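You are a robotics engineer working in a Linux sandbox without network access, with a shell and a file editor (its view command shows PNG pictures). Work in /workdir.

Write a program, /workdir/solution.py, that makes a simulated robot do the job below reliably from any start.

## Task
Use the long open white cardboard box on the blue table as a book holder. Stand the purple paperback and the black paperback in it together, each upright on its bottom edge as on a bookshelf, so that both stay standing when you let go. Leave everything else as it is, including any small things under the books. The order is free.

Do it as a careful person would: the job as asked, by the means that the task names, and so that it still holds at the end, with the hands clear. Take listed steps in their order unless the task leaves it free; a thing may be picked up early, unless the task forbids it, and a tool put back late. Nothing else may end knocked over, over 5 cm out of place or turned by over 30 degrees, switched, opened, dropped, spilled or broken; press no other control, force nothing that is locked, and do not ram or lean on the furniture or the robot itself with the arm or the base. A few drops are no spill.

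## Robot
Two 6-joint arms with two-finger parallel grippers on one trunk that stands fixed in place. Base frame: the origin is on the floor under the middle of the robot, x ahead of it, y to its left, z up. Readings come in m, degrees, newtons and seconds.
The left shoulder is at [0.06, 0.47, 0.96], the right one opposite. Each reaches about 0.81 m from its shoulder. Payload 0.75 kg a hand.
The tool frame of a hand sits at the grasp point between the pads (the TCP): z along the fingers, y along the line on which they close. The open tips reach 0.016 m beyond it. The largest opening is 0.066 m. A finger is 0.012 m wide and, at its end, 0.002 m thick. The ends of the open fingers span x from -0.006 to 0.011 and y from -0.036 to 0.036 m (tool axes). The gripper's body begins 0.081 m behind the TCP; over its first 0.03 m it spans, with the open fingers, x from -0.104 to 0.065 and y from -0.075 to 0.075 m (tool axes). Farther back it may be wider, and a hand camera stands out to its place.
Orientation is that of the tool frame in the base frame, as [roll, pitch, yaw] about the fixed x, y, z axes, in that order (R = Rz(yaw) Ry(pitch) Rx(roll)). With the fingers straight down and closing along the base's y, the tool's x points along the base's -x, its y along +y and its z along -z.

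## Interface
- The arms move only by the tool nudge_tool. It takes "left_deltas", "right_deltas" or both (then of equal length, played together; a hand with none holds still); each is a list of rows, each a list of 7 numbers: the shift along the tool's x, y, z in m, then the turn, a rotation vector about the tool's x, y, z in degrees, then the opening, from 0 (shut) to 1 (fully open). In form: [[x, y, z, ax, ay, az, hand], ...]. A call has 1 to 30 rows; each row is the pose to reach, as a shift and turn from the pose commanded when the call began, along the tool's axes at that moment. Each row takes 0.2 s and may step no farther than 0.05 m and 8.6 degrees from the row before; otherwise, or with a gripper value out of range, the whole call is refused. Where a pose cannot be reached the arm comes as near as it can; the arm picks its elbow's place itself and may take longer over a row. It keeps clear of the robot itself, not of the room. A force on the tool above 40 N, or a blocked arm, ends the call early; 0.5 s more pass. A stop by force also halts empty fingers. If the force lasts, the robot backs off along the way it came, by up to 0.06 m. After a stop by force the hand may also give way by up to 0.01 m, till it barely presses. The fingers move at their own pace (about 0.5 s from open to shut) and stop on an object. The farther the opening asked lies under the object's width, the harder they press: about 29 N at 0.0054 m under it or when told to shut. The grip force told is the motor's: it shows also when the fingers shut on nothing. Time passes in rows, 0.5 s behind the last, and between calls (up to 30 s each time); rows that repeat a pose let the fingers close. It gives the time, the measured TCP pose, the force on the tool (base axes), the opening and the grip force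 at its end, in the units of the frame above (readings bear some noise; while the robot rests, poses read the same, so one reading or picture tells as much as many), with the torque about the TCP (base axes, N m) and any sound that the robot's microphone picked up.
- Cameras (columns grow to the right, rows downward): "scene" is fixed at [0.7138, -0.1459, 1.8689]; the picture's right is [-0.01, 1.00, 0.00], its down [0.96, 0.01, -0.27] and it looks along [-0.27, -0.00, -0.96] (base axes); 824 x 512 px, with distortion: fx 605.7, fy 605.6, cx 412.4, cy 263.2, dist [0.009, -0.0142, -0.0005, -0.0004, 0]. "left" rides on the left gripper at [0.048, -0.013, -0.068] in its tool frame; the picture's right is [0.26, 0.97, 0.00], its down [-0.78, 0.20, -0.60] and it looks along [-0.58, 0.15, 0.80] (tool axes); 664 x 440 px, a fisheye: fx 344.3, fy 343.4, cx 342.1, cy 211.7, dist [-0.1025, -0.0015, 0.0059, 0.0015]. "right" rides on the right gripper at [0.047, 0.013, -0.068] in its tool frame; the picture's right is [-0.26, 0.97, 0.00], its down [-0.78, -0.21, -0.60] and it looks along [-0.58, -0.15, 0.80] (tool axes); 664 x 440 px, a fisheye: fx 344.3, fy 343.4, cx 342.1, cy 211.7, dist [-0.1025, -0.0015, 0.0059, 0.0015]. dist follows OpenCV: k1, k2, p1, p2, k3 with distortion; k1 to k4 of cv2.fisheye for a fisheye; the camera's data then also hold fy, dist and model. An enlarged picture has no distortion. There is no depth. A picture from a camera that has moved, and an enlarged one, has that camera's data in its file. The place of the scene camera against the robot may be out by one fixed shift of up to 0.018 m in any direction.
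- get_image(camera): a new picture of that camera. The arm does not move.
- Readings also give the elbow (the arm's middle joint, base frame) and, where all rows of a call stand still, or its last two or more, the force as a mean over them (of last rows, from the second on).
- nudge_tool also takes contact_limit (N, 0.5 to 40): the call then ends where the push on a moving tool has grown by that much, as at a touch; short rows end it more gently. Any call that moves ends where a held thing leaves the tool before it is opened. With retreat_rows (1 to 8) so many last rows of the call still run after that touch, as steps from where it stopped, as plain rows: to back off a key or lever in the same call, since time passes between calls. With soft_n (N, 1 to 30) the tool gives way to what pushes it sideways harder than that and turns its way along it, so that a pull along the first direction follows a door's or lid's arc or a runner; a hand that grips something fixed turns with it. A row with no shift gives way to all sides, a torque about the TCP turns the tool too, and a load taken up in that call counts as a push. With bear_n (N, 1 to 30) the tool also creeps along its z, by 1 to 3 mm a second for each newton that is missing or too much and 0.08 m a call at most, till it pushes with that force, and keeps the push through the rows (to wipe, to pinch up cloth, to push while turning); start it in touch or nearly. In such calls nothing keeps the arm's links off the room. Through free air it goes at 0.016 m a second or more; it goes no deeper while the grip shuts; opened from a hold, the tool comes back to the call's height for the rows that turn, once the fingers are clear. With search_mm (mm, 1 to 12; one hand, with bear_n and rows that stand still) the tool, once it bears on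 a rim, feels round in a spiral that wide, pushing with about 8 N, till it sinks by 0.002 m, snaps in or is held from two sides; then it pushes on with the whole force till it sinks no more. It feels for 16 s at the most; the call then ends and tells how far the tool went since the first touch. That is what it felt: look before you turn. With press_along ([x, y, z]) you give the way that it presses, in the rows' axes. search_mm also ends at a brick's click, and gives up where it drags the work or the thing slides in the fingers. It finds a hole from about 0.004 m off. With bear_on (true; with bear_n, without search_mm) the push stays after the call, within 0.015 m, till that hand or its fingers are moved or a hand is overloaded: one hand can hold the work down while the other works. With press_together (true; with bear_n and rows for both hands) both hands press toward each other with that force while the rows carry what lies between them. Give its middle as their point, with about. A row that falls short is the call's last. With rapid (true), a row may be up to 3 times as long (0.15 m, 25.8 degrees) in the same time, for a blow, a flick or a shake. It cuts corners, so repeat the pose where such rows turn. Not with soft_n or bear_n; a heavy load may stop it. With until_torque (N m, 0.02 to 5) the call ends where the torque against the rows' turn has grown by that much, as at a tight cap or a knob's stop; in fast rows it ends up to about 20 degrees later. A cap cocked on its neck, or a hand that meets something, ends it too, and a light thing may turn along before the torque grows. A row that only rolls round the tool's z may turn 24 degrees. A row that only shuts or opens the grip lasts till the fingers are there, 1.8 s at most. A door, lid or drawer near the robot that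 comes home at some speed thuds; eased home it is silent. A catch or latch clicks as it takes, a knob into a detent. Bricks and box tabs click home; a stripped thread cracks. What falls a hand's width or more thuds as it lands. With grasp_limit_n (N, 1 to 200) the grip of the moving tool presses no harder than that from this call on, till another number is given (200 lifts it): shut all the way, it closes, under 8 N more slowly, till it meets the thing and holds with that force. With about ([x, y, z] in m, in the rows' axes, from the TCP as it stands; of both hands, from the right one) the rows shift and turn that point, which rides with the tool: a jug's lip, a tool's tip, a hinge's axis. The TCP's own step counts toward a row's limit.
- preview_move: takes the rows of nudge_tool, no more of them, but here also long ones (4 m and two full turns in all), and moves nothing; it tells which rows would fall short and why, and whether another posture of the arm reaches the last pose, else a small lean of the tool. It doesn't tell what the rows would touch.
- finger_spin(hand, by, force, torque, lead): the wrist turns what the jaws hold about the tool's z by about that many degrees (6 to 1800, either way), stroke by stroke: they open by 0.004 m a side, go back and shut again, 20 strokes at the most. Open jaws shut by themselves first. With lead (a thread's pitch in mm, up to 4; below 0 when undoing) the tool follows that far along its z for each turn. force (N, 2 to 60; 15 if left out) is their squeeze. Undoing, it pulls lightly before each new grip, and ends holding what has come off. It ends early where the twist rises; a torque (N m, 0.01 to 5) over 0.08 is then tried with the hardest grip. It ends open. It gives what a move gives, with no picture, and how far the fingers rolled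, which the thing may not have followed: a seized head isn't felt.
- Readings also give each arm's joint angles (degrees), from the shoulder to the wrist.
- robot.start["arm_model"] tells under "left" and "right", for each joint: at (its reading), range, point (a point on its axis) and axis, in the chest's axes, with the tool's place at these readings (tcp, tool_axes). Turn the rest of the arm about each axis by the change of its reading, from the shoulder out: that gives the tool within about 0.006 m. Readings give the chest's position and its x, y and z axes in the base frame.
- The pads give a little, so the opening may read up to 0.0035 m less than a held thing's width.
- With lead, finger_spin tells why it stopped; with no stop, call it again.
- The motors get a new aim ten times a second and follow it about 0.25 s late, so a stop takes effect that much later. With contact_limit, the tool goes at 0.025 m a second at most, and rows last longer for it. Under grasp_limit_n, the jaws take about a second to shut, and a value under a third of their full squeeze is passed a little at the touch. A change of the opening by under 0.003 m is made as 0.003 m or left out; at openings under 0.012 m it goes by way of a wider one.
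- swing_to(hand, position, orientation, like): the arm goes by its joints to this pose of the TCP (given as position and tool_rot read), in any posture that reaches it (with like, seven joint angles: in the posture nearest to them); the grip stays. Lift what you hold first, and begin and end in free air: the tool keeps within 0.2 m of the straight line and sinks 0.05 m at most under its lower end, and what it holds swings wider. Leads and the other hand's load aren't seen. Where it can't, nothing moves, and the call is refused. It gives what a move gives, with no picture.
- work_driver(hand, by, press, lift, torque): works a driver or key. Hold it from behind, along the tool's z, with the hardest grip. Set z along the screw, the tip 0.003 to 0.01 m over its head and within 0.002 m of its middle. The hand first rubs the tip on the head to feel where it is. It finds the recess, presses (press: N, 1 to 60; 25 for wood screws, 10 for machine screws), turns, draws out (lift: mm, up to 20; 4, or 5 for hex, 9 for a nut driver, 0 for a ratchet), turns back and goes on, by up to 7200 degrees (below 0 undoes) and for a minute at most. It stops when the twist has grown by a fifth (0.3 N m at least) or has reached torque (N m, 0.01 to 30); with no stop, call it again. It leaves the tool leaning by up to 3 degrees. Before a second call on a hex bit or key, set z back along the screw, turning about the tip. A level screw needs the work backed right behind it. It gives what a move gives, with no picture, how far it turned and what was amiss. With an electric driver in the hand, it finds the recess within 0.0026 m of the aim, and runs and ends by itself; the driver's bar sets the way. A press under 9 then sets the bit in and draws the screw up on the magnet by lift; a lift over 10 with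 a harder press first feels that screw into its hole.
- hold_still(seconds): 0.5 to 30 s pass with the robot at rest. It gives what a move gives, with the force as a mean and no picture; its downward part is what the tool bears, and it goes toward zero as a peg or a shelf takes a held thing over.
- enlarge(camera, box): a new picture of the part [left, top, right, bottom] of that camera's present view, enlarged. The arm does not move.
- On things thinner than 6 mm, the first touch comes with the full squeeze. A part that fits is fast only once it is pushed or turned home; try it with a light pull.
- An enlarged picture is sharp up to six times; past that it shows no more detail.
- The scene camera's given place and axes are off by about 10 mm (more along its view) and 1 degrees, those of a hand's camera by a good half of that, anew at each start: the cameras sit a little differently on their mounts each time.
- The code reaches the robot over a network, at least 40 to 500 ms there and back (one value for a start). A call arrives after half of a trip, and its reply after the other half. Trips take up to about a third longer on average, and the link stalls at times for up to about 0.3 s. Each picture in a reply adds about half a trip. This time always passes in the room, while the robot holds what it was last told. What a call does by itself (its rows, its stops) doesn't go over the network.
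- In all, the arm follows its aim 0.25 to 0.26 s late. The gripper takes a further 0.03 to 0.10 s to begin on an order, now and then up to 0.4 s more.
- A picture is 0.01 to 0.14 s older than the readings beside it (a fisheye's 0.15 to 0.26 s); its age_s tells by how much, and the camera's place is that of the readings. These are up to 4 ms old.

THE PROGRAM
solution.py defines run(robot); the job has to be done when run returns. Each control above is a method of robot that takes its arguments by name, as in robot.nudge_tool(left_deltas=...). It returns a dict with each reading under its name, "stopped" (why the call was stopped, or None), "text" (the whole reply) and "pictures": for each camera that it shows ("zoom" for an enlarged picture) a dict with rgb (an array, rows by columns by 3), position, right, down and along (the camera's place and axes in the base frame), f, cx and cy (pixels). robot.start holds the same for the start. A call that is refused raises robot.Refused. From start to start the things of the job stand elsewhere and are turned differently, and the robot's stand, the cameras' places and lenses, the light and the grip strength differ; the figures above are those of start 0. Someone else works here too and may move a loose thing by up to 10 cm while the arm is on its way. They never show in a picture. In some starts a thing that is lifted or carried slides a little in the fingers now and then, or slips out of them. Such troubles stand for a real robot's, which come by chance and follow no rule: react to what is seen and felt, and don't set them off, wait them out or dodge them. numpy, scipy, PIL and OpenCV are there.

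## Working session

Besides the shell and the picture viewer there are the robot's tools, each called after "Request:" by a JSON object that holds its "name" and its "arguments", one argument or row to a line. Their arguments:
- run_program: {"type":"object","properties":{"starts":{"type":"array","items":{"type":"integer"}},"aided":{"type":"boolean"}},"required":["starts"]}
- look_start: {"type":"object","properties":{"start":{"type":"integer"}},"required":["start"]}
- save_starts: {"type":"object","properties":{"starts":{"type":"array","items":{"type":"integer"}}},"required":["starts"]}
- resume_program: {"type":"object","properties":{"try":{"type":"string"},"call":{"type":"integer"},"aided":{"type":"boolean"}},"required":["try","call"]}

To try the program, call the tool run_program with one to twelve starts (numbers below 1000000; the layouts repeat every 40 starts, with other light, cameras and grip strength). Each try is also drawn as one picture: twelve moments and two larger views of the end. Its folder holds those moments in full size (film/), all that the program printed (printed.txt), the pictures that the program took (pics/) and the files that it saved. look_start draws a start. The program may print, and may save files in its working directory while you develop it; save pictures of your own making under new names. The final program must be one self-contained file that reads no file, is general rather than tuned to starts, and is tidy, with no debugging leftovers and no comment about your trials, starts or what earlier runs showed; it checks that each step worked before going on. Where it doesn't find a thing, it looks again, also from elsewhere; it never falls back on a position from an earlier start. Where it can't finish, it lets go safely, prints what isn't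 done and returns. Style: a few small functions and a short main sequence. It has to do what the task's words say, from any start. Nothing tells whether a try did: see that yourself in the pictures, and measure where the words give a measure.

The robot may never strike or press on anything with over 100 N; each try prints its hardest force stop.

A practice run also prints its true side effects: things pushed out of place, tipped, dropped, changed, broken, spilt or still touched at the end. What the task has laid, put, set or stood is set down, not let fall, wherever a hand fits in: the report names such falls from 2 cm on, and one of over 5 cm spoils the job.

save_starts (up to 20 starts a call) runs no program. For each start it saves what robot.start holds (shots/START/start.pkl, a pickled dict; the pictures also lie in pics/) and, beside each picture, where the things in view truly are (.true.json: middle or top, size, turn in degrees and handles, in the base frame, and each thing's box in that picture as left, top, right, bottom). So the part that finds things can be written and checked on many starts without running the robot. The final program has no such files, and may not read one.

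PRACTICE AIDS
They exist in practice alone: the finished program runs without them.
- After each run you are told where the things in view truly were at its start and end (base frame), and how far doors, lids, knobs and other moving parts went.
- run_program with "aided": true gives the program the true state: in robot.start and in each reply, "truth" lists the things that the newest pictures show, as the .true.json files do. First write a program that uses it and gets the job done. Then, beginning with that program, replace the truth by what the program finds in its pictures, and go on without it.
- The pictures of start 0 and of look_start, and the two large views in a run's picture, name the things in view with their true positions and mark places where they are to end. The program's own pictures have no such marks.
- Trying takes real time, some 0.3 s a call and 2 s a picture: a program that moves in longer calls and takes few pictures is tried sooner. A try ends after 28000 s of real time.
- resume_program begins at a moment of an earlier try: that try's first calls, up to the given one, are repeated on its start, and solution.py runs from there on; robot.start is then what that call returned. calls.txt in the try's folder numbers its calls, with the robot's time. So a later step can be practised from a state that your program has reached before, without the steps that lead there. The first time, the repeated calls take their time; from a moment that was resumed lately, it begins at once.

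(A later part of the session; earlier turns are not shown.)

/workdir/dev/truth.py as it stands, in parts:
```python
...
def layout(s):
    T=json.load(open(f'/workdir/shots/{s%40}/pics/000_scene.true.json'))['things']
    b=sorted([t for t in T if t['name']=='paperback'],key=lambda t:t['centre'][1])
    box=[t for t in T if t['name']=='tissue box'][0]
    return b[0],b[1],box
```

```bash
cd /workdir/dev; cat kin.py mot.py exp3.py truth.py mont.py cam.py
```

```text
import numpy as np
from scipy.spatial.transform import Rotation as Rot
UP,FORE,HAND=0.3059,0.300,0.1997
BEND=np.radians(11.31)
SH={'left':np.array([0.06,0.47,0.96]),'right':np.array([0.06,-0.47,0.96])}
SG={'left':np.array([-1,1,1,-1,1,-1.]),'right':np.ones(6)}
LO=np.radians([-175,-104,2,-175,-105,-175]);HI=np.radians([175,70,178,175,126,175])
def Rz(a): c,s=np.cos(a),np.sin(a); return np.array([[c,-s,0],[s,c,0],[0,0,1]])
def Ry(a): c,s=np.cos(a),np.sin(a); return np.array([[c,0,s],[0,1,0],[-s,0,c]])
def fk(side,q):
    q=q*SG[side]
    A=Rz(q[0]); el=SH[side]+A@Ry(q[1]+BEND)@[0,0,UP]
    F=A@Ry(q[1]+q[2]); w=el+F@[0,0,FORE]
    R=F@Rz(q[3])@Ry(q[4])@Rz(q[5])
    return w+R[:,2]*HAND,R,el,w

def ik(side,p,R):
    """both wrist branches"""
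    w=p-HAND*R[:,2]-SH[side]
    r=np.hypot(w[0],w[1]);d=np.hypot(r,w[2])
    c=(d*d-UP*UP-FORE*FORE)/(2*UP*FORE)
    if abs(c)>1: return []
    e=np.arccos(c)
    a=np.arctan2(r,w[2])-np.arctan2(FORE*np.sin(e),UP+FORE*np.cos(e))
    q1=np.arctan2(w[1],w[0]);q2=a-BEND;q3=e+BEND
    M=(Rz(q1)@Ry(q2+q3)).T@R
    out=[]
    for s in (1,-1):
        q5=s*np.arccos(np.clip(M[2,2],-1,1))
        q4=np.arctan2(s*M[1,2],s*M[0,2]);q6=np.arctan2(s*M[2,1],-s*M[2,0])
        q=np.array([q1,q2,q3,q4,q5,q6])*SG[side]
        if np.all(q>LO) and np.all(q<HI): out.append(q)
    return out
def frame(z,x):
    z=np.array(z,float);z/=np.linalg.norm(z);x=np.array(x,float);x=x-z*(x@z);x/=np.linalg.norm(x)
    return np.column_stack([x,np.cross(z,x),z])
def seven(q): return [float(v) for v in np.insert(np.degrees(q),2,0)]
def rpy(R): return [float(v) for v in Rot.from_matrix(R).as_euler('xyz',degrees=True)]
import pickle,warnings
warnings.simplefilter('ignore')
def rv(R): return Rot.from_matrix(R).as_rotvec(degrees=True)
def rot(v): return Rot.from_rotvec(v,degrees=True).as_matrix()
class Rig:
    def __init__(s,robot,state=None):
        s.robot=robot;s.r=robot.start;s.log=[]
        s.cmd={k:s.pose(k) for k in SH};s.grip={k:1.0 for k in SH}
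    def pose(s,k): return np.array(s.r[k+'_position']),Rot.from_euler('xyz',s.r[k+'_tool_rot'],degrees=True).as_matrix()
    def q(s,k): return np.radians(np.delete(s.r[k+'_joint angles'],2))
    def show(s,k,tag,p,R):
        a,B=s.pose(k)
        print(tag,k,'t',s.r['time_s'],'err',np.round((a-p)*1000,1),np.round(rv(B@R.T),1),'q',np.round(np.degrees(s.q(k))).astype(int),'F',s.r[k+'_ft_force'],'w',s.r[k+'_gripper_width'],s.r[k+'_gripper_force'],s.r['stopped'] or '')
    def swing(s,k,p,R,key=None):
        p=np.array(p,float);qs=ik(k,p,R);q=min(qs,key=key or (lambda q:np.abs(q-s.q(k)).sum()))
        s.r=s.robot.swing_to(hand=k,position=list(map(float,p)),orientation=rpy(R),like=seven(q));s.cmd[k]=(p,R);s.show(k,'swing',p,R)
    def rows(s,k,poses,grips=None,**kw):
        for i in range(0,len(poses),30):
            p0,R0=s.cmd[k];ch=poses[i:i+30]
            g=[s.grip[k]]*len(ch) if grips is None else grips[i:i+30]
            rows=[[*map(float,R0.T@(p-p0)),*map(float,rv(R0.T@R)),float(x)] for (p,R),x in zip(ch,g)]
            s.r=s.robot.nudge_tool(**{k+'_deltas':rows},**kw);s.cmd[k]=ch[-1];s.grip[k]=g[-1]
            extra=[l for l in s.r['text'].split('\n') if not l.startswith(('time_s','left_','right_','chest')) and 'joints allow' not in l]
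            if extra: print('   TEXT',extra,[x for x in s.r if not x.startswith(('time_s','left_','right_','chest'))])
            if s.r['stopped']: print('STOP',s.r['text'][:0],s.r['stopped']);return
    def line(s,k,p,R,step=0.02,ang=5,**kw):
        p0,R0=s.cmd[k];v=rv(R@R0.T);n=int(max(1,np.ceil(np.linalg.norm(p-p0)/step),np.ceil(np.linalg.norm(v)/ang)))
        s.rows(k,[(p0+(p-p0)*t,rot(v*t)@R0) for t in np.arange(1,n+1)/n],**kw)
    def go(s,k,p,R,fix=2,tag='go',**kw):
        p=np.array(p,float)
        for i in range(fix+1):
            a,B=s.pose(k);p0,R0=s.cmd[k]
            if i and np.linalg.norm(a-p)<0.0015 and np.linalg.norm(rv(B@R.T))<0.6: break
            s.line(k,p0+p-a,R@B.T@R0,**kw);s.show(k,tag,p,R)
    def joints(s,k,q1,step=0.025,ang=6):
        q0=min(ik(k,*s.cmd[k]),key=lambda q:np.abs(q-s.q(k)).sum())
        for n in range(2,200):
            P=[fk(k,q0+(q1-q0)*t)[:2] for t in np.arange(0,n+1)/n]
            if all(np.linalg.norm(a[0]-b[0])<step and np.linalg.norm(rv(a[1].T@b[1]))<ang for a,b in zip(P,P[1:])):break
        s.rows(k,P[1:]);s.show(k,'joints',*P[-1]);print('   wanted',np.round(np.degrees(q1)))
    def hand(s,k,g,n=4,**kw):
        s.rows(k,[s.cmd[k]]*n,list(np.linspace(s.grip[k],g,n+1)[1:]),**kw);s.show(k,'hand',*s.cmd[k])
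    def pic(s,cam,tag=''):
        r=s.robot.get_image(camera=cam);s.note(r,tag,cam);return r['pictures'][cam]
    def zoom(s,P,half=0.17,tag=''):
        c=s.scene=getattr(s,'scene',None) or s.robot.get_image(camera='scene')['pictures']['scene'];d=np.array(P)-c['position'];z=d@c['along']
        u,v=c['cx']+c['f']*(d@c['right'])/z,c['cy']+c['f']*(d@c['down'])/z;h=c['f']*half/z
        r=s.robot.enlarge(camera='scene',box=[int(max(0,u-h*1.3)),int(max(0,v-h)),int(min(c['rgb'].shape[1],u+h*1.3)),int(min(c['rgb'].shape[0],v+h))]);s.note(r,tag,'zoom');return r['pictures']['zoom']
    def note(s,r,tag,cam):
        tr=[t for t in r.get('truth',[]) if t['name'] in('paperback','tissue box')]
        print('  pic',cam,tag,[(t['name'][:3],t['centre'],t['yaw'],t['tilt'],t['foot_top_z']) for t in tr])
        s.log.append(dict(tag=tag,cam=cam,pic=r['pictures'][cam],truth=r.get('truth'),r={k:v for k,v in s.r.items() if k not in('pictures','text')}))
        pickle.dump(s.log,open('log.pkl','wb'))
def book_frame(down,front):
    """x: toward the bottom, z: out of the front cover"""
    return frame(front,down)
def grasp_in_book(sign,alpha,inset=0.025,lat=0.0):
    a=np.radians(alpha);z=np.array([np.cos(a),-sign*np.sin(a),0]);x=np.array([-np.sin(a),-sign*np.cos(a),0])
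    return np.array([-0.089+inset,lat,0])-0.016*z,frame(z,x)
CAM={'left':(np.array([0.048,-0.013,-0.068]),frame([-0.58,0.15,0.80],[0.26,0.97,0])),'right':(np.array([0.047,0.013,-0.068]),frame([-0.58,-0.15,0.80],[-0.26,0.97,0]))}
def viewpose(k,eye,target,up=10):
    eye=np.array(eye,float);z=np.array(target)-eye
    C=frame(z,np.cross([0,0,1],z))@rot([-up,0,0])
    R=C@CAM[k][1].T
    return eye-R@CAM[k][0],R
def run(robot):
    g=Rig(robot);k='left';g.grip[k]=0
    gp,gR=grasp_in_book(1,45,0.028)
    y=np.radians(6);U=book_frame([0,0,-1],[np.cos(y),np.sin(y),0])
    c=np.array([0.527-0.02,0.03,0])
    p,R=viewpose('right',[0.30,-0.2,1.0],[0.52,0.02,0.83])
    g.joints('right',min(ik('right',p,R),key=lambda q:abs(q[3])))
    uc=c+[0,0,0.95];pu,Ru=uc+U@gp,U@gR
    print([np.round(np.degrees(q)) for q in ik(k,pu,Ru)])
    g.joints(k,min(ik(k,pu,Ru),key=lambda q:abs(q[3])))
    g.go(k,pu,Ru,fix=1);g.pic(k,'up');g.pic('right','up');g.zoom(uc,tag='up')
    for z in (0.90,0.87,0.85,0.84,0.83,0.82,0.81,0.80):
        g.go(k,c+[0,0,z]+U@gp,Ru,fix=0,tag='z%.2f'%z,step=0.01);g.pic('right','down')
    g.zoom(uc,tag='down');g.pic(k,'down')
    g.hand(k,0.55,8);g.pic('right','open')
import json,numpy as np
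def layout(s):
    T=json.load(open(f'/workdir/shots/{s%40}/pics/000_scene.true.json'))['things']
    b=sorted([t for t in T if t['name']=='paperback'],key=lambda t:t['centre'][1])
    box=[t for t in T if t['name']=='tissue box'][0]
    return b[0],b[1],box
import sys,cv2,numpy as np
def mont(files,out,cols=2,w=664,h=440,gamma=1.0):
    ims=[]
    for f in files:
        im=cv2.imread(f) if isinstance(f,str) else f
        s=min(w/im.shape[1],h/im.shape[0]); im=cv2.resize(im,None,fx=s,fy=s,interpolation=cv2.INTER_AREA if s<1 else cv2.INTER_CUBIC)
        if gamma!=1: im=(255*(im/255.)**gamma).astype(np.uint8)
        c=np.zeros((h,w,3),np.uint8); c[:im.shape[0],:im.shape[1]]=im[:h,:w]
        if isinstance(f,str): cv2.putText(c,f.split('/')[-1][:-4],(4,16),0,0.5,(0,255,255),1)
        ims.append(c)
    while len(ims)%cols: ims.append(np.zeros_like(ims[0]))
    cv2.imwrite(out,np.vstack([np.hstack(ims[i:i+cols]) for i in range(0,len(ims),cols)]))
if __name__=='__main__':
    mont(sys.argv[4:],'/workdir/view/'+sys.argv[1]+'.png',int(sys.argv[2]),int(sys.argv[3]),int(int(sys.argv[3])*0.665),0.8)
import numpy as np,cv2,json
from scipy.spatial.transform import Rotation as Rot
def loadpic(f):
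    d=json.load(open(f[:-4]+'.json')); d={k:(np.array(v) if isinstance(v,list) else v) for k,v in d.items()}
    d['rgb']=cv2.imread(f)[...,::-1].copy(); return d
def camR(c):
    M=np.column_stack([c['right'],c['down'],c['along']]);u,_,v=np.linalg.svd(M);return u@v
def proj_c(c,P):
    P=np.atleast_2d(P);k=c.get('dist');fy=c.get('fy',c['f'])
    if c.get('model')=='fisheye':
        r=np.hypot(P[:,0],P[:,1])+1e-12;t=np.arctan2(r,P[:,2]);t2=t*t
        s=t*(1+t2*(k[0]+t2*(k[1]+t2*(k[2]+t2*k[3]))))/r
        x,y=P[:,0]*s,P[:,1]*s
    else:
        x,y=P[:,0]/P[:,2],P[:,1]/P[:,2]
        if k is not None:
            r2=x*x+y*y;s=1+r2*(k[0]+r2*(k[1]+r2*k[4]))
            x,y=x*s+2*k[2]*x*y+k[3]*(r2+2*x*x),y*s+k[2]*(r2+2*y*y)+2*k[3]*x*y
    return np.column_stack([c['f']*x+c['cx'],fy*y+c['cy']])
def proj(c,P): return proj_c(c,(np.atleast_2d(P)-c['position'])@camR(c))
def cuboid(c,size,R):
    h=np.array(size)/2;E=[]
    for a in range(3):
        b,d=(a+1)%3,(a+2)%3
        for s in(-1,1):
            for t in(-1,1):
                p=np.zeros(3);p[b]=s*h[b];p[d]=t*h[d];q=p.copy();p[a]=-h[a];q[a]=h[a]
                E.append((c+R@p,c+R@q))
    return E
def draw(im,c,E,col=(0,255,0),sc=1):
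    for a,b in E:
        uv=proj(c,np.linspace(a,b,20))
        cv2.polylines(im,[np.int32(np.clip((uv+0.5)*sc-0.5,-5000,5000)*16)],False,col,1,cv2.LINE_AA,4)
def rz(d): return Rot.from_euler('z',d,degrees=True).as_matrix()
```

View /workdir/start0/pics/000_scene.png

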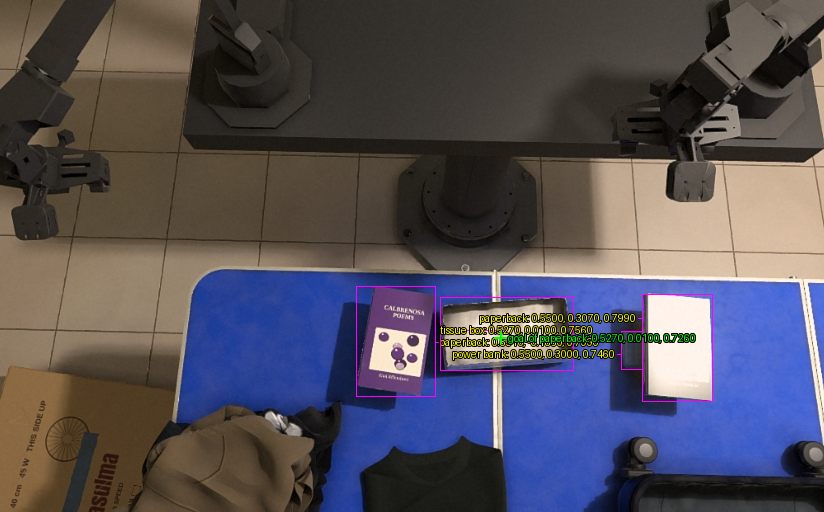

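```bash
cd /workdir/dev; cat t_rect.py t_box.py t_lev.py t_cam.py exp2.py; cat ../runs/007_start0/printed.txt | head -60; ls ../runs/00*/pics; python3 - <<'E'
from truth import *
for s in range(40):
    p,b,x=layout(s)
    print(s,p['centre'],b['centre'],x['centre'],x['yaw'],x['tilt'],p['tilt'],b['tilt'])
E
```

```text
exec(open('p0_head.py').read()+open('p1_see.py').read())
from truth import *; import pickle,time
for s in range(40):
    d=pickle.load(open(f'../shots/{s}/start.pkl','rb'));v=View(d['pictures']['scene']);T=layout(s);t0=time.time()
    im,cov=table_map(v,0.80);bl,pu,br=colours(im)
    out=[]
    for t,size,ins in((T[0],BOOK,(1-bl)*0.4+pu),(T[1],BOOK,(1-bl)*(1-pu)),(T[2],BOX,(1-bl)*(1-pu)*(0.5+0.5*br))):
        F=rectangles(im,cov,size,ins)
        e=[np.hypot(f[1]-t['centre'][0],f[2]-t['centre'][1]) for f in F];i=int(np.argmin(e))
        oth=max(f[0] for j,f in enumerate(F) if j!=i and np.hypot(f[1]-T[2]['centre'][0],f[2]-T[2]['centre'][1])>0.08*(t is not T[2]))
        out.append('#%d %.2f/%.2f e%3d a%4d'%(i,F[i][0],oth,e[i]*1000,F[i][3] if t is not T[2] else (F[i][3]-t['yaw']+90)%180-90))
    print('%2d'%s,' | '.join(out),'%.1fs'%(time.time()-t0))
exec(open('p0_head.py').read()+open('p1_see.py').read()+open('p2_level.py').read())
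from truth import *; import pickle,time
np.set_printoptions(suppress=True,linewidth=200)
st=0.0005;u,w=np.meshgrid(np.arange(-0.14,0.14,st),np.arange(-0.08,0.08,st))
acc={z:[] for z in(0.72,0.784,0.792)};cams={}
for s in range(40):
    d=pickle.load(open(f'../shots/{s}/start.pkl','rb'));v=View(d['pictures']['scene']);T=layout(s)
    v.camera[:3,:3]=levelling(v)@v.camera[:3,:3]
    p,sc=fit(v,BOOK_SHAPE,pose(T[0]['centre'],(0,0,-7.7)),[0.012,0.012,0.015,0.5,0.5,1],tolerance=1.0,starts=100)
    q,sc=fit(v,BOOK_SHAPE,pose(T[1]['centre'],(0,0,-4.3)),[0.012,0.012,0.015,0.5,0.5,1],tolerance=1.0,starts=100)
    v.camera[:3,3]-=(p[:3,3]-T[0]['centre'])*0.7+0.3*(q[:3,3]-T[1]['centre']);cams[s]=v.camera
    B=pose((*T[2]['centre'][:2],0),(0,0,T[2]['yaw']))
    for z in acc:
        px=v.pixels(place(B,np.dstack([u,w,0*u+z]))).astype(np.float32)
        im=cv2.remap(v.rgb,px,None,cv2.INTER_CUBIC).astype(np.float32)
        g=np.sqrt(sum((cv2.Sobel(np.sqrt(im),cv2.CV_32F,*dd)**2).sum(2) for dd in((1,0),(0,1))))
        acc[z].append(np.dstack([im,np.minimum(g,8)*30]))
pickle.dump(cams,open('cams.pkl','wb'))
rows=[]
for z in acc:
    m=np.mean(acc[z],0);a=np.hstack([m[...,2::-1],np.dstack([m[...,3]]*3)]).clip(0,255).astype(np.uint8).copy();rows.append(a)
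    g=m[...,3];pv=g[:,130:430].mean(1);pu=g[90:230].mean(0)
    print(z,'v',(np.argmax(pv[:160])*st-0.08),(np.argmax(pv[160:])*st),'u',np.argmax(pu[:280])*st-0.14,np.argmax(pu[280:])*st)
cv2.imwrite('../view/a.png',np.vstack(rows))
exec(open('p0_head.py').read()+open('p1_see.py').read()+open('p2_level.py').read())
from truth import *; import pickle,time
np.set_printoptions(suppress=True,linewidth=200)
for s in range(40):
    d=pickle.load(open(f'../shots/{s}/start.pkl','rb'));v=View(d['pictures']['scene']);T=layout(s);t0=time.time()
    L=levelling(v);v.camera[:3,:3]=L@v.camera[:3,:3]
    out=[];E=[]
    for t,a in((T[0],-7.7),(T[1],-4.3)):
        p,sc=fit(v,BOOK_SHAPE,pose(t['centre'],(0,0,a)),[0.012,0.012,0.015,0.5,0.5,1],tolerance=1.0,starts=100)
        e=(p[:3,3]-t['centre'])*1000;E.append(e)
        out.append('%.2f e%s a%5.1f'%(sc,np.round(e).astype(int),heading(p[:,0])))
    print('%2d'%s,np.round(Rotation.from_matrix(L).as_rotvec(degrees=True),1),' | '.join(out))
exec(open('p0_head.py').read()+open('p1_see.py').read())
from truth import *; import pickle,time
np.set_printoptions(suppress=True,linewidth=200)
for s in range(40):
    d=pickle.load(open(f'../shots/{s}/start.pkl','rb'));v=View(d['pictures']['scene']);T=layout(s);t0=time.time()
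    im,cov=table_map(v,0.80);bl,pu,br=colours(im)
    P=rectangles(im,cov,BOOK,(1-bl)*0.4+pu)[0];B=rectangles(im,cov,BOX,(1-bl)*(1-pu)*(0.5+0.5*br))[0]
    K=[f for f in rectangles(im,cov,BOOK,(1-bl)*(1-pu),12) if np.hypot(f[1]-B[1],f[2]-B[2])>0.1][0]
    out=[]
    for t,f,sh,z in((T[0],P,BOOK_SHAPE,0.799),(T[1],K,BOOK_SHAPE,0.799),(T[2],B,BOX_SHAPE,0.72)):
        p,sc=fit(v,sh,pose((f[1],f[2],z),(0,0,f[3])),[0.005,0.005,0.015,1.5,1.5,3],tolerance=1.0,starts=60)
        e=(p[:3,3]-[*t['centre'][:2],z])*1000
        out.append('%.2f e%s n%s a%5.1f'%(sc,np.round(e).astype(int),np.round(np.degrees(p[:2,2]),1),heading(p[:,0]) if t is not T[2] else (heading(p[:,0])-t['yaw']+90)%180-90))
    print('%2d'%s,' | '.join(out),'%.1fs'%(time.time()-t0))
def run(robot):
    g=Rig(robot);k='left'
    bc=np.array([0.55,0.307,0.799]);B=Rz(np.radians(-2))
    gp,gR=grasp_in_book(1,45,0.028)
    p,R=bc+B@gp,B@gR
    z=R[:,2];side=np.cross([0,0,1],z)
    Rh=rot(side*25)@R
    g.swing(k,p-0.05*z+[0,0,0.07],Rh,key=lambda q:abs(q[3]));g.go(k,p-0.05*z+[0,0,0.07],Rh)
    g.pic(k,'hover')
    R6=rot(side*7)@R
    g.go(k,p-0.065*z+[0,0,0.02],R6);g.pic(k,'pre');g.zoom(p,tag='pre')
    g.go(k,p+[0,0,0.01],R6,fix=1);g.pic(k,'in');g.zoom(p,tag='in')
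    g.joints('right',np.radians([0,0,75,0,90,0]))
    qs=ik('right',np.array([0.42,0.0,0.93]),frame([0.3,1,-0.9],[0,0,-1]));print(np.degrees(qs))
    g.joints('right',min(qs,key=lambda q:abs(q[3])))
    g.pic('right','in')
    g.hand(k,0.0,6);g.pic(k,'shut');g.pic('right','shut')
    g.go(k,p+[0,0,0.10],R6,fix=0);g.pic(k,'lift');g.pic('right','lift')
    U=book_frame([0,0,-1],[1,0.3,0]);uc=np.array([0.47,0.15,0.96])
    pu,Ru=uc+U@gp,U@gR
    print([np.round(np.degrees(q)) for q in ik(k,pu,Ru)])
    g.go(k,pu,Ru,fix=1);g.pic(k,'up');g.pic('right','up');g.zoom(uc,tag='up')
joints right t 32.3 err [  1.7   2.3 -12.9] [-0.7  0.9  0. ] q [ 49   1 115  -4  30  -8] F [10.5, 11.2, -3.3] w 0.066 0.1 
   wanted [ 49.  -1. 116.  -5.  31.  -8.]
[array([ 34.,  34.,  58.,  38.,  62., 119.]), array([  34.,   34.,   58., -142.,  -62.,  -61.])]
joints left t 41.0 err [-4.6  3.4  4.7] [ 1.4 -1.3 -0. ] q [ 34  33  59  36  61 120] F [-8.6, 6.5, -2.9] w 0.0217 28.4 
   wanted [ 34.  34.  58.  38.  62. 119.]
go left t 42.0 err [-2.  -0.9 -0.9] [ 0.2 -0.1 -0.1] q [ 34  34  58  38  61 119] F [-23.1, 13.4, -8.2] w 0.0217 28.6 
go left t 43.1 err [ 0.2 -1.1  0.9] [ 0.  -0.1 -0.1] q [ 34  35  57  38  62 119] F [-23.1, 14.2, -8.6] w 0.0217 28.1 
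  pic left up [('pap', [0.551, -0.188, 0.799], 88.0, 90, [0.788, 0.81]), ('tis', [0.527, 0.01, 0.756], 96.0, 0, [0.72, 0.792]), ('pap', [0.504, 0.028, 0.962], 5.0, 5, [0.871, 1.053])]
  pic right up [('pap', [0.551, -0.188, 0.799], 88.0, 90, [0.788, 0.81]), ('tis', [0.527, 0.01, 0.756], 96.0, 0, [0.72, 0.792]), ('pap', [0.504, 0.028, 0.963], 5.0, 5, [0.872, 1.054])]
  pic zoom up [('pap', [0.551, -0.188, 0.799], 88.0, 90, [0.788, 0.81]), ('tis', [0.527, 0.01, 0.756], 96.0, 0, [0.72, 0.792]), ('pap', [0.504, 0.028, 0.963], 5.0, 5, [0.872, 1.054])]
z0.90 left t 46.7 err [ 2.8 -0.3  6.4] [-0.5 -0.3 -0.4] q [ 34  36  63  42  56 112] F [3.7, -3.9, 4.1] w 0.0217 28.5 
  pic right down [('pap', [0.551, -0.188, 0.799], 88.0, 90, [0.788, 0.81]), ('tis', [0.527, 0.01, 0.756], 96.0, 0, [0.72, 0.792]), ('pap', [0.507, 0.028, 0.918], 4.0, 5, [0.827, 1.01])]
z0.87 left t 48.6 err [2.7 1.2 0.6] [-0.5 -0.2  0.4] q [ 34  37  68  45  51 108] F [3.9, -2.4, 4.1] w 0.0217 28.6 
  pic right down [('pap', [0.551, -0.188, 0.799], 88.0, 90, [0.788, 0.81]), ('tis', [0.527, 0.01, 0.756], 96.0, 0, [0.72, 0.792]), ('pap', [0.506, 0.029, 0.882], 5.0, 5, [0.791, 0.974])]
z0.85 left t 50.4 err [1.1 0.6 0.2] [0.3 0.  0.4] q [ 34  39  69  45  49 107] F [4.2, -1.6, 4.1] w 0.0217 28.3 
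  pic right down [('pap', [0.551, -0.188, 0.799], 88.0, 90, [0.788, 0.81]), ('tis', [0.527, 0.01, 0.756], 96.0, 0, [0.72, 0.792]), ('pap', [0.505, 0.028, 0.863], 5.0, 5, [0.772, 0.954])]
z0.84 left t 51.9 err [-1.5 -0.1  0.5] [ 0.2  0.2 -0.5] q [ 34  39  70  46  49 104] F [3.8, -1.8, 3.8] w 0.0217 28.2 
  pic right down [('pap', [0.551, -0.188, 0.799], 88.0, 90, [0.788, 0.81]), ('tis', [0.527, 0.01, 0.756], 96.0, 0, [0.72, 0.792]), ('pap', [0.502, 0.028, 0.853], 4.0, 6, [0.762, 0.944])]
z0.83 left t 53.5 err [-0.1 -1.2 -0.9] [-0.3  0.1 -0.1] q [ 34  40  71  48  48 103] F [2.8, -1.9, 3.5] w 0.0217 28.1 
  pic right down [('pap', [0.551, -0.188, 0.799], 88.0, 90, [0.788, 0.81]), ('tis', [0.527, 0.01, 0.756], 96.0, 0, [0.72, 0.792]), ('pap', [0.504, 0.026, 0.842], 5.0, 6, [0.75, 0.934])]
z0.82 left t 54.9 err [ 0.9 -0.4  0.9] [-0.1 -0.1  0.2] q [ 34  41  72  49  46 102] F [3.1, -1.8, 3.5] w 0.0217 28.2 
  pic right down [('pap', [0.551, -0.188, 0.799], 88.0, 90, [0.788, 0.81]), ('tis', [0.527, 0.01, 0.756], 96.0, 0, [0.72, 0.792]), ('pap', [0.505, 0.027, 0.834], 5.0, 5, [0.743, 0.926])]
z0.81 left t 56.4 err [ 0.8  0.3 -1.1] [ 0.1 -0.3 -0. ] q [ 34  42  72  49  45 100] F [2.7, -2.6, 3.1] w 0.0217 28.0 
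  pic right down [('pap', [0.551, -0.188, 0.799], 88.0, 90, [0.788, 0.81]), ('tis', [0.527, 0.01, 0.756], 96.0, 0, [0.72, 0.792]), ('pap', [0.505, 0.027, 0.823], 5.0, 5, [0.731, 0.914])]
z0.80 left t 57.8 err [ 0.2 -0.4  0.8] [0.1 0.4 0.1] q [ 34  43  72  50  45 100] F [4.3, -2.0, 4.6] w 0.0217 27.7 
  pic right down [('pap', [0.551, -0.188, 0.799], 88.0, 90, [0.788, 0.81]), ('tis', [0.527, 0.01, 0.756], 96.0, 0, [0.72, 0.792]), ('pap', [0.504, 0.026, 0.814], 5.0, 6, [0.723, 0.906])]
  pic zoom down [('pap', [0.551, -0.188, 0.799], 88.0, 90, [0.788, 0.81]), ('tis', [0.527, 0.01, 0.756], 96.0, 0, [0.72, 0.792]), ('pap', [0.504, 0.026, 0.814], 5.0, 6, [0.723, 0.906])]
  pic left down [('pap', [0.551, -0.188, 0.799], 88.0, 90, [0.788, 0.81]), ('tis', [0.527, 0.01, 0.756], 96.0, 0, [0.72, 0.792]), ('pap', [0.504, 0.026, 0.814], 5.0, 6, [0.723, 0.906])]
hand left t 62.0 err [-0.6  2.3 10. ] [ 0.7 -1.5 -0.2] q [34 43 73 51 45 99] F [-12.9, 6.9, 1.4] w 0.0365 0.3 
  pic right open [('pap', [0.551, -0.188, 0.799], 88.0, 90, [0.788, 0.81]), ('tis', [0.527, 0.01, 0.756], 96.0, 0, [0.72, 0.792]), ('pap', [0.499, 0.022, 0.812], 5.0, 2, [0.723, 0.902])]
../runs/003_start0/pics:
000_left.json
000_left.png
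000_right.json
000_right.png
000_scene.json
000_scene.png
001_zoom.json
001_zoom.png
003_left.json
003_left.png
005_left.json
005_left.png
010_right.json
010_right.png
012_scene.json
012_scene.png
013_zoom.json
013_zoom.png
015_zoom.json
015_zoom.png

../runs/004_start0/pics:
000_left.json
000_left.png
000_right.json
000_right.png
000_scene.json
000_scene.png
006_left.json
006_left.png
011_left.json
011_left.png
012_zoom.json
012_zoom.png
015_left.json
015_left.png
016_zoom.json
016_zoom.png

../runs/005_start0/pics:
000_left.json
000_left.png
000_right.json
000_right.png
000_scene.json
000_scene.png
006_left.json
006_left.png
011_left.json
011_left.png
012_zoom.json
012_zoom.png
015_left.json
015_left.png
016_zoom.json
016_zoom.png
021_right.json
021_right.png
023_left.json
023_left.png
024_right.json
024_right.png
027_left.json
027_left.png
028_right.json
028_right.png
031_left.json
031_left.png
032_right.json
032_right.png
033_zoom.json
033_zoom.png

../runs/006_start0/pics:
037_left.json
037_left.png
038_right.json
038_right.png

../runs/007_start0/pics:
034_left.json
034_left.png
035_right.json
035_right.png
036_scene.json
036_scene.png
037_zoom.json
037_zoom.png
039_right.json
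039_right.png
041_right.json
041_right.png
044_right.json
044_right.png
046_right.json
046_right.png
048_right.json
048_right.png
050_right.json
050_right.png
053_right.json
053_right.png
055_right.json
055_right.png
056_zoom.json
056_zoom.png
057_left.json
057_left.png
060_right.json
060_right.png
0 [0.551, -0.188, 0.799] [0.55, 0.307, 0.799] [0.527, 0.01, 0.756] 96.0 0 90 90
1 [0.601, -0.238, 0.799] [0.6, 0.257, 0.799] [0.593, 0.099, 0.756] 0.0 0 90 90
2 [0.601, -0.238, 0.799] [0.6, 0.257, 0.799] [0.612, -0.076, 0.756] -34.0 0 90 90
3 [0.551, -0.188, 0.799] [0.55, 0.307, 0.799] [0.562, 0.077, 0.756] -115.0 0 90 90
4 [0.501, -0.188, 0.799] [0.5, 0.307, 0.799] [0.487, 0.042, 0.756] 78.0 0 90 90
5 [0.501, -0.238, 0.799] [0.5, 0.257, 0.799] [0.533, 0.008, 0.756] 135.0 0 90 90
6 [0.551, -0.238, 0.799] [0.55, 0.257, 0.799] [0.521, -0.003, 0.756] 9.0 0 90 90
7 [0.501, -0.288, 0.799] [0.5, 0.207, 0.799] [0.516, -0.154, 0.756] 178.0 0 90 90
8 [0.551, -0.288, 0.799] [0.55, 0.207, 0.799] [0.569, -0.029, 0.756] -51.0 0 90 90
9 [0.501, -0.238, 0.799] [0.5, 0.257, 0.799] [0.507, -0.061, 0.756] 143.0 0 90 90
10 [0.551, -0.288, 0.799] [0.55, 0.207, 0.799] [0.55, 0.001, 0.756] -37.0 0 90 90
11 [0.501, -0.238, 0.799] [0.5, 0.257, 0.799] [0.527, -0.067, 0.756] -168.0 0 90 90
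12 [0.551, -0.238, 0.799] [0.55, 0.257, 0.799] [0.487, 0.1, 0.756] 178.0 0 90 90
13 [0.551, -0.188, 0.799] [0.55, 0.307, 0.799] [0.473, 0.022, 0.756] 101.0 0 90 90
14 [0.601, -0.238, 0.799] [0.6, 0.257, 0.799] [0.638, -0.073, 0.756] 176.0 0 90 90
15 [0.551, -0.189, 0.799] [0.55, 0.307, 0.799] [0.541, -0.006, 0.756] 108.0 0 90 90
16 [0.551, -0.288, 0.799] [0.55, 0.207, 0.799] [0.544, -0.021, 0.756] -142.0 0 90 90
17 [0.551, -0.239, 0.802] [0.55, 0.257, 0.799] [0.598, -0.079, 0.756] -94.0 0 90 90
18 [0.551, -0.238, 0.799] [0.55, 0.257, 0.799] [0.547, -0.087, 0.756] -26.0 0 90 90
19 [0.551, -0.238, 0.799] [0.55, 0.257, 0.799] [0.58, 0.051, 0.756] -160.0 0 90 90
20 [0.501, -0.288, 0.799] [0.5, 0.207, 0.799] [0.434, -0.087, 0.756] 129.0 0 90 90
21 [0.601, -0.288, 0.799] [0.6, 0.207, 0.799] [0.539, -0.067, 0.756] -47.0 0 90 90
22 [0.551, -0.188, 0.799] [0.55, 0.307, 0.799] [0.585, 0.005, 0.756] -176.0 0 90 90
23 [0.551, -0.288, 0.799] [0.55, 0.207, 0.799] [0.5, -0.041, 0.756] -126.0 0 90 90
24 [0.551, -0.238, 0.799] [0.55, 0.257, 0.799] [0.553, -0.034, 0.756] -67.0 0 90 90
25 [0.501, -0.188, 0.799] [0.5, 0.307, 0.799] [0.469, 0.024, 0.756] 16.0 0 90 90
26 [0.501, -0.288, 0.799] [0.5, 0.207, 0.799] [0.503, -0.078, 0.756] 39.0 0 90 90
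27 [0.551, -0.188, 0.799] [0.55, 0.307, 0.799] [0.517, 0.136, 0.756] 171.0 0 90 90
28 [0.501, -0.288, 0.799] [0.5, 0.207, 0.799] [0.53, -0.136, 0.756] 149.0 0 90 90
29 [0.551, -0.288, 0.799] [0.55, 0.207, 0.799] [0.542, -0.131, 0.756] 11.0 0 90 90
30 [0.501, -0.238, 0.799] [0.5, 0.257, 0.799] [0.45, -0.015, 0.756] -29.0 0 90 90
31 [0.601, -0.288, 0.799] [0.6, 0.207, 0.799] [0.509, -0.062, 0.756] -76.0 0 90 90
32 [0.601, -0.288, 0.799] [0.6, 0.207, 0.799] [0.592, -0.034, 0.756] -83.0 0 90 90
33 [0.551, -0.188, 0.799] [0.55, 0.307, 0.799] [0.493, 0.071, 0.756] -10.0 0 90 90
34 [0.551, -0.288, 0.799] [0.55, 0.207, 0.799] [0.582, -0.016, 0.756] -124.0 0 90 90
35 [0.551, -0.288, 0.799] [0.55, 0.207, 0.799] [0.519, -0.074, 0.756] -132.0 0 90 90
36 [0.502, -0.239, 0.802] [0.5, 0.257, 0.799] [0.466, -0.078, 0.756] 55.0 0 86 90
37 [0.551, -0.238, 0.799] [0.55, 0.257, 0.799] [0.51, 0.021, 0.756] 65.0 0 90 90
38 [0.501, -0.188, 0.799] [0.5, 0.307, 0.799] [0.44, -0.016, 0.756] -161.0 0 90 90
39 [0.601, -0.238, 0.799] [0.6, 0.257, 0.799] [0.602, -0.02, 0.756] 119.0 0 90 90
```

```bash
cd /workdir/dev; R=../runs/005_start0/pics; python3 mont.py a 3 600 $R/006_left.png $R/011_left.png $R/015_left.png $R/023_left.png $R/031_left.png $R/032_right.png ../runs/007_start0/pics/037_zoom.png ../runs/007_start0/pics/056_zoom.png ../runs/007_start0/pics/057_left.png; cat $R/011_left.json; cat $R/012_zoom.json
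```

```text
{"position": [0.355, 0.3843, 0.839], "right": [-0.2636, -0.0884, -0.9606], "down": [0.1489, 0.9802, -0.131], "along": [0.9531, -0.1775, -0.2452], "f": 344.3, "cx": 342.1, "cy": 211.7, "fy": 343.4, "dist": [-0.1025, -0.0015, 0.0059, 0.0015], "model": "fisheye", "age_s": 0.16}{"position": [0.7138, -0.1459, 1.8689], "right": [-0.0106, 0.9999, 0.0], "down": [0.9616, 0.0102, -0.2744], "along": [-0.2744, -0.0029, -0.9616], "f": 1637.1, "cx": -290.9, "cy": 149.0, "age_s": 0.049}
```

View /workdir/view/a.png

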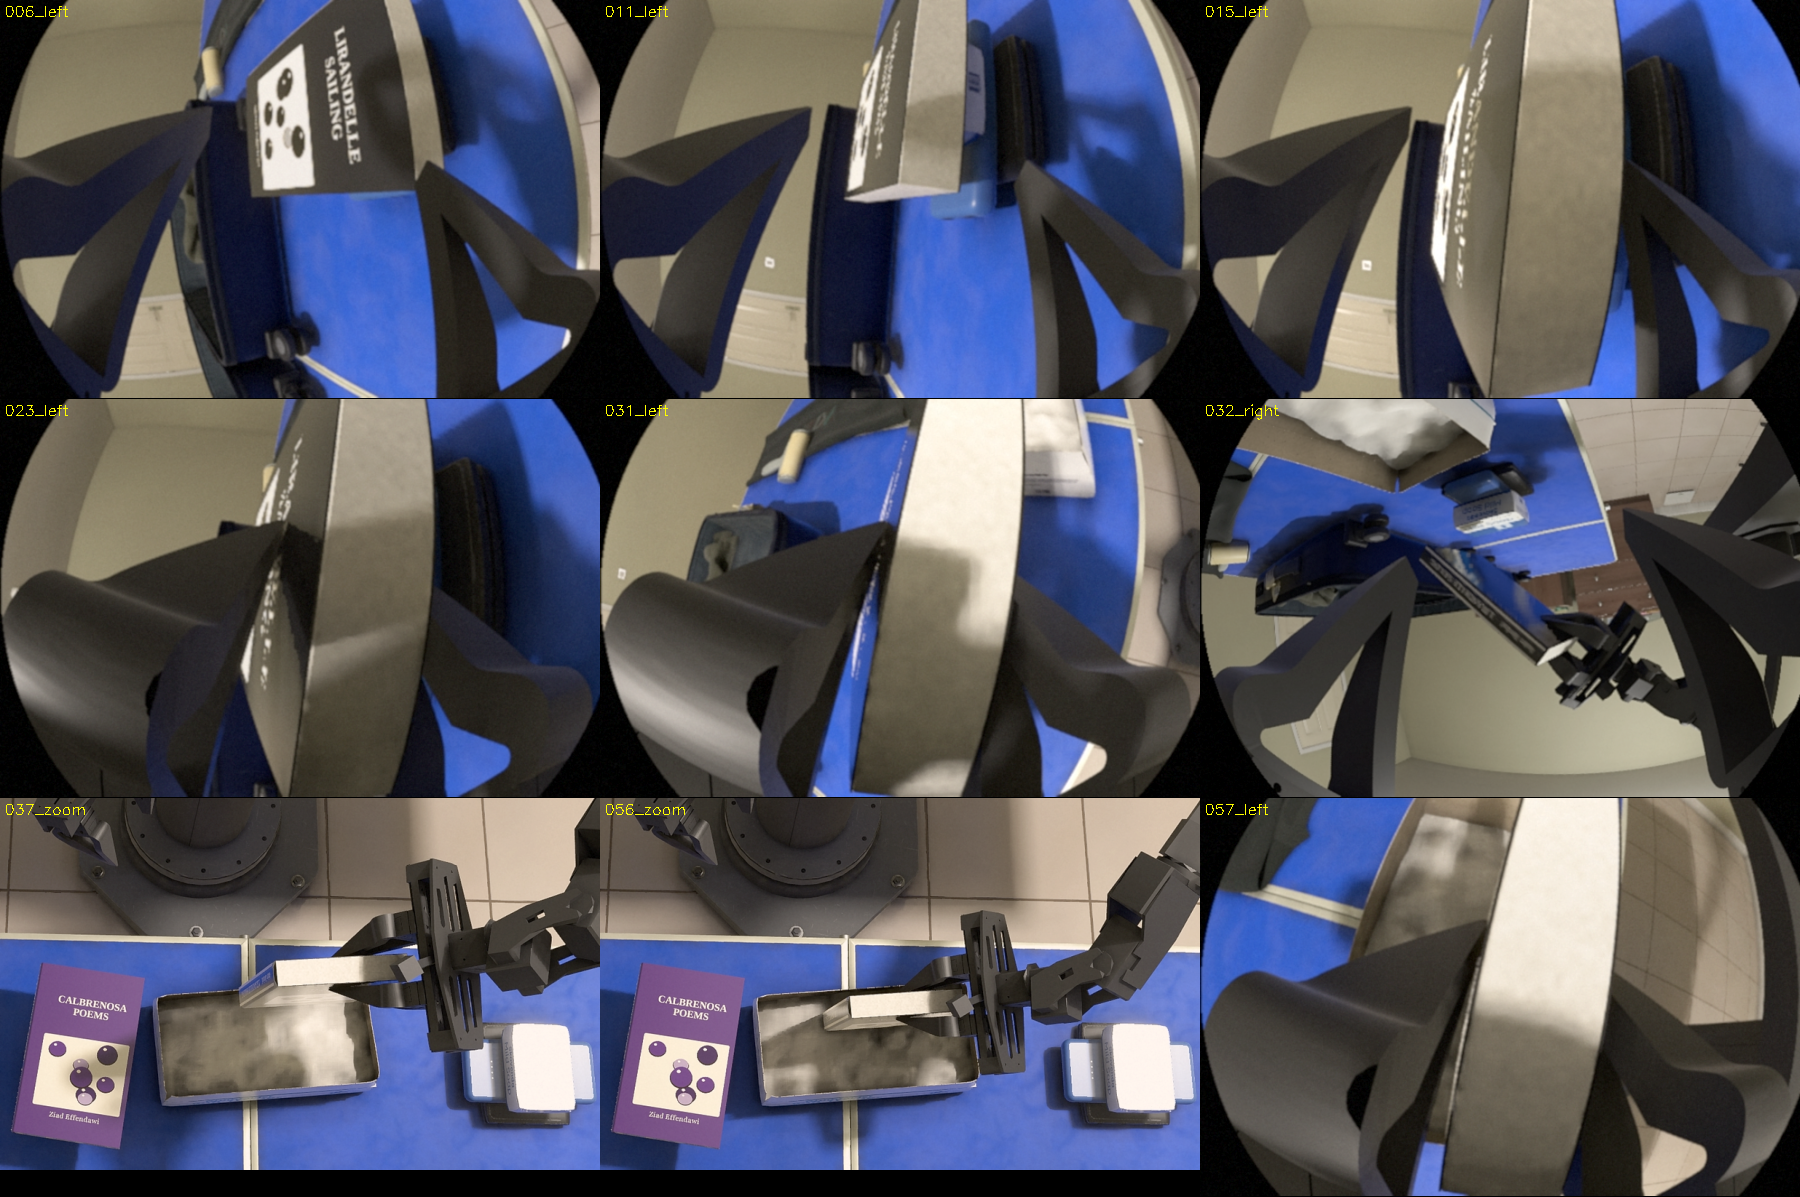

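```bash
cd /workdir/dev; cat ../runs/005_start0/printed.txt | cut -c1-170 | head -12; python3 - <<'E'
import pickle,numpy as np
np.set_printoptions(suppress=True,linewidth=200,precision=3)
for s in range(0,40,3):
    d=pickle.load(open(f'../shots/{s}/start.pkl','rb'));c=d['pictures']['scene']
    print(s,d['chest position'],np.array(c['position']),np.array(c['along']),c['f'],c['rgb'].shape,d['pictures']['left']['f'],d['pictures']['left']['rgb'].shape,d['left_position'],d['right_position'])
print(d['arm_model']['left'])
print(d.keys())
E
```

```text
swing left t 4.0 err [ 1.2 -0.4 -0.4] [ 0.5 -0.2 -0.3] q [ -4  17 140 -64 -52 112] F [3.3, -1.7, 5.9] w 0.066 0.1 
go left t 4.9 err [-0.8 -0.7 -1.4] [-0.1  0.4 -0. ] q [ -4  17 140 -63 -52 113] F [4.0, -1.4, 6.3] w 0.066 0.0 
go left t 5.9 err [-0.1  0.  -1.2] [-0.3  0.4  0.4] q [ -4  17 140 -63 -52 113] F [5.8, 1.3, 2.4] w 0.066 0.1 
go left t 6.9 err [-1.  -0.5 -1.2] [-0.2  0.2 -0. ] q [ -4  17 140 -63 -53 113] F [4.2, -1.9, 3.8] w 0.066 0.1 
  pic left hover [('pap', [0.551, -0.188, 0.799], 88.0, 90, [0.788, 0.81]), ('tis', [0.527, 0.01, 0.756], 96.0, 0, [0.72, 0.792]), ('pap', [0.55, 0.307, 0.799], 88.0, 90,
go left t 9.0 err [-2.5  1.5  1.6] [0.1 0.4 0.2] q [-11  41 139 -58 -83  90] F [-5.9, -1.7, 10.1] w 0.066 0.1 
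go left t 10.0 err [ 0.2  1.6 -0. ] [ 0.1 -0.   0.2] q [-10  42 138 -57 -83  90] F [-5.8, -0.8, 9.9] w 0.066 0.1 
go left t 10.9 err [ 1.  -0.1 -0.8] [-0.1 -0.2 -0.1] q [-10  42 138 -57 -83  90] F [-5.9, -0.8, 10.6] w 0.066 0.1 
  pic left pre [('pap', [0.551, -0.188, 0.799], 88.0, 90, [0.788, 0.81]), ('tis', [0.527, 0.01, 0.756], 96.0, 0, [0.72, 0.792]), ('pap', [0.55, 0.307, 0.799], 88.0, 90, [
  pic zoom pre [('pap', [0.551, -0.188, 0.799], 88.0, 90, [0.788, 0.81]), ('tis', [0.527, 0.01, 0.756], 96.0, 0, [0.72, 0.792]), ('pap', [0.55, 0.307, 0.799], 88.0, 90, [
go left t 13.3 err [-1.2  0.9  1. ] [-0.2 -0.3 -0.3] q [  0  45 130 -47 -80  94] F [-8.0, 1.2, 9.1] w 0.066 0.1 
go left t 14.3 err [ 0.9 -0.8 -1.4] [0.2 0.1 0.2] q [  1  45 130 -46 -79  94] F [-6.7, 1.1, 6.8] w 0.066 0.0 
0 [-0.0, -0.0, 0.9599] [ 0.714 -0.146  1.869] [-0.274 -0.003 -0.962] 605.7 (512, 824, 3) 344.3 (440, 664, 3) [0.3151, 0.1615, 1.094] [0.3432, -0.6939, 0.9649]
3 [0.0001, -0.0, 0.9601] [ 0.231 -0.402  1.837] [ 0.244  0.426 -0.872] 696.5 (512, 824, 3) 344.3 (440, 664, 3) [0.3825, 0.2338, 1.0513] [0.3522, -0.6831, 0.971]
6 [0.0003, -0.0, 0.96] [0.62  0.037 1.849] [-0.175 -0.042 -0.984] 696.5 (512, 824, 3) 344.3 (440, 664, 3) [0.3118, 0.1687, 1.0594] [0.3274, -0.7138, 0.9856]
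9 [-0.0001, 0.0, 0.9599] [0.648 0.239 1.664] [-0.304 -0.269 -0.914] 604.5 (512, 824, 3) 344.3 (440, 664, 3) [0.317, 0.1586, 1.0563] [0.3748, -0.1859, 1.0163]
12 [-0.0001, -0.0001, 0.96] [0.607 0.05  1.733] [-0.19  -0.074 -0.979] 685.7 (512, 824, 3) 344.3 (440, 664, 3) [0.3512, 0.2274, 1.0839] [0.327, -0.1366, 1.041]
15 [-0.0, -0.0, 0.9601] [ 0.642 -0.16   1.888] [-0.2    0.004 -0.98 ] 601.1 (512, 824, 3) 344.3 (440, 664, 3) [0.3728, 0.1892, 1.0277] [0.3412, -0.6974, 0.9658]
18 [-0.0, -0.0, 0.96] [0.279 0.05  1.865] [ 0.146 -0.202 -0.969] 449.5 (512, 824, 3) 344.3 (440, 664, 3) [0.3352, 0.113, 0.9773] [0.3166, -0.7294, 1.0699]
21 [-0.0, -0.0001, 0.9599] [ 0.728 -0.281  1.864] [-0.27   0.05  -0.962] 613.8 (512, 824, 3) 344.3 (440, 664, 3) [0.3443, 0.0817, 0.999] [0.303, -0.7377, 0.9658]
24 [-0.0, 0.0001, 0.96] [ 0.724 -0.346  1.862] [-0.3    0.116 -0.947] 592.6 (512, 824, 3) 344.3 (440, 664, 3) [0.3842, 0.1658, 0.9784] [0.3239, -0.7191, 1.0199]
27 [0.0001, -0.0001, 0.96] [ 0.287 -0.392  1.848] [ 0.191  0.416 -0.889] 696.5 (512, 824, 3) 344.3 (440, 664, 3) [0.3686, 0.1979, 1.0329] [0.3601, -0.6722, 0.9907]
30 [0.0, 0.0001, 0.9601] [0.42  0.111 1.741] [-0.031 -0.12  -0.992] 564.4 (512, 824, 3) 344.3 (440, 664, 3) [0.3768, 0.182, 1.0047] [0.3773, -0.181, 1.0078]
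33 [0.0001, -0.0001, 0.9599] [ 0.816 -0.106  2.197] [-0.259 -0.043 -0.965] 696.5 (512, 824, 3) 344.3 (440, 664, 3) [0.3182, 0.1562, 1.0292] [0.354, -0.6844, 1.0361]
36 [0.0001, 0.0, 0.96] [ 0.592 -0.256  1.674] [-0.197  0.226 -0.954] 574.2 (512, 824, 3) 344.3 (440, 664, 3) [0.3239, 0.144, 1.0482] [0.3185, -0.1545, 1.0331]
39 [-0.0, -0.0001, 0.96] [ 0.686 -0.118  1.892] [-0.17   0.109 -0.98 ] 666.9 (512, 824, 3) 344.3 (440, 664, 3) [0.3197, 0.1516, 1.028] [0.3263, -0.7175, 1.0197]
{'at': [50.73, 10.63, 0.0, 82.44, 0.1, 87.69, 50.64], 'range': [[-175.0, 175.0], [-104.0, 70.0], [0.0, 0.0], [2.0, 178.0], [-175.0, 175.0], [-105.0, 126.0], [-175.0, 175.0]], 'point': [[0.06, 0.47, -0.048], [0.06, 0.47, 0.0], [0.06, 0.47, 0.0], [0.1321, 0.3818, 0.2839], [0.2585, 0.2272, 0.2732], [0.3217, 0.1499, 0.2678], [0.3207, 0.1509, 0.1631]], 'axis': [[0.0, 0.0, -1.0], [0.7742, 0.6329, 0.0], [0.0, 0.0, 0.0], [0.7742, 0.6329, 0.0], [-0.632, 0.7731, 0.0536], [0.7742, 0.633, -0.0018], [0.0098, -0.0091, 0.9999]], 'slides': [False, False, False, False, False, False, False], 'tcp': [0.3198, 0.1517, 0.0681], 'tool_axes': [[-1.0, 0.0007, 0.009], [0.0008, 1.0, 0.0091], [-0.009, 0.0091, -0.9999]]}
dict_keys(['stopped', 'text', 'time_s', 'left_position', 'left_tool_rot', 'left_ft_force', 'left_torque', 'left_gripper_width', 'left_gripper_force', 'left_joint angles', 'left_elbow', 'right_position', 'right_tool_rot', 'right_ft_force', 'right_torque', 'right_gripper_width', 'right_gripper_force', 'right_joint angles', 'right_elbow', 'chest position', 'chest axes', 'pictures', 'arm_model'])
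```

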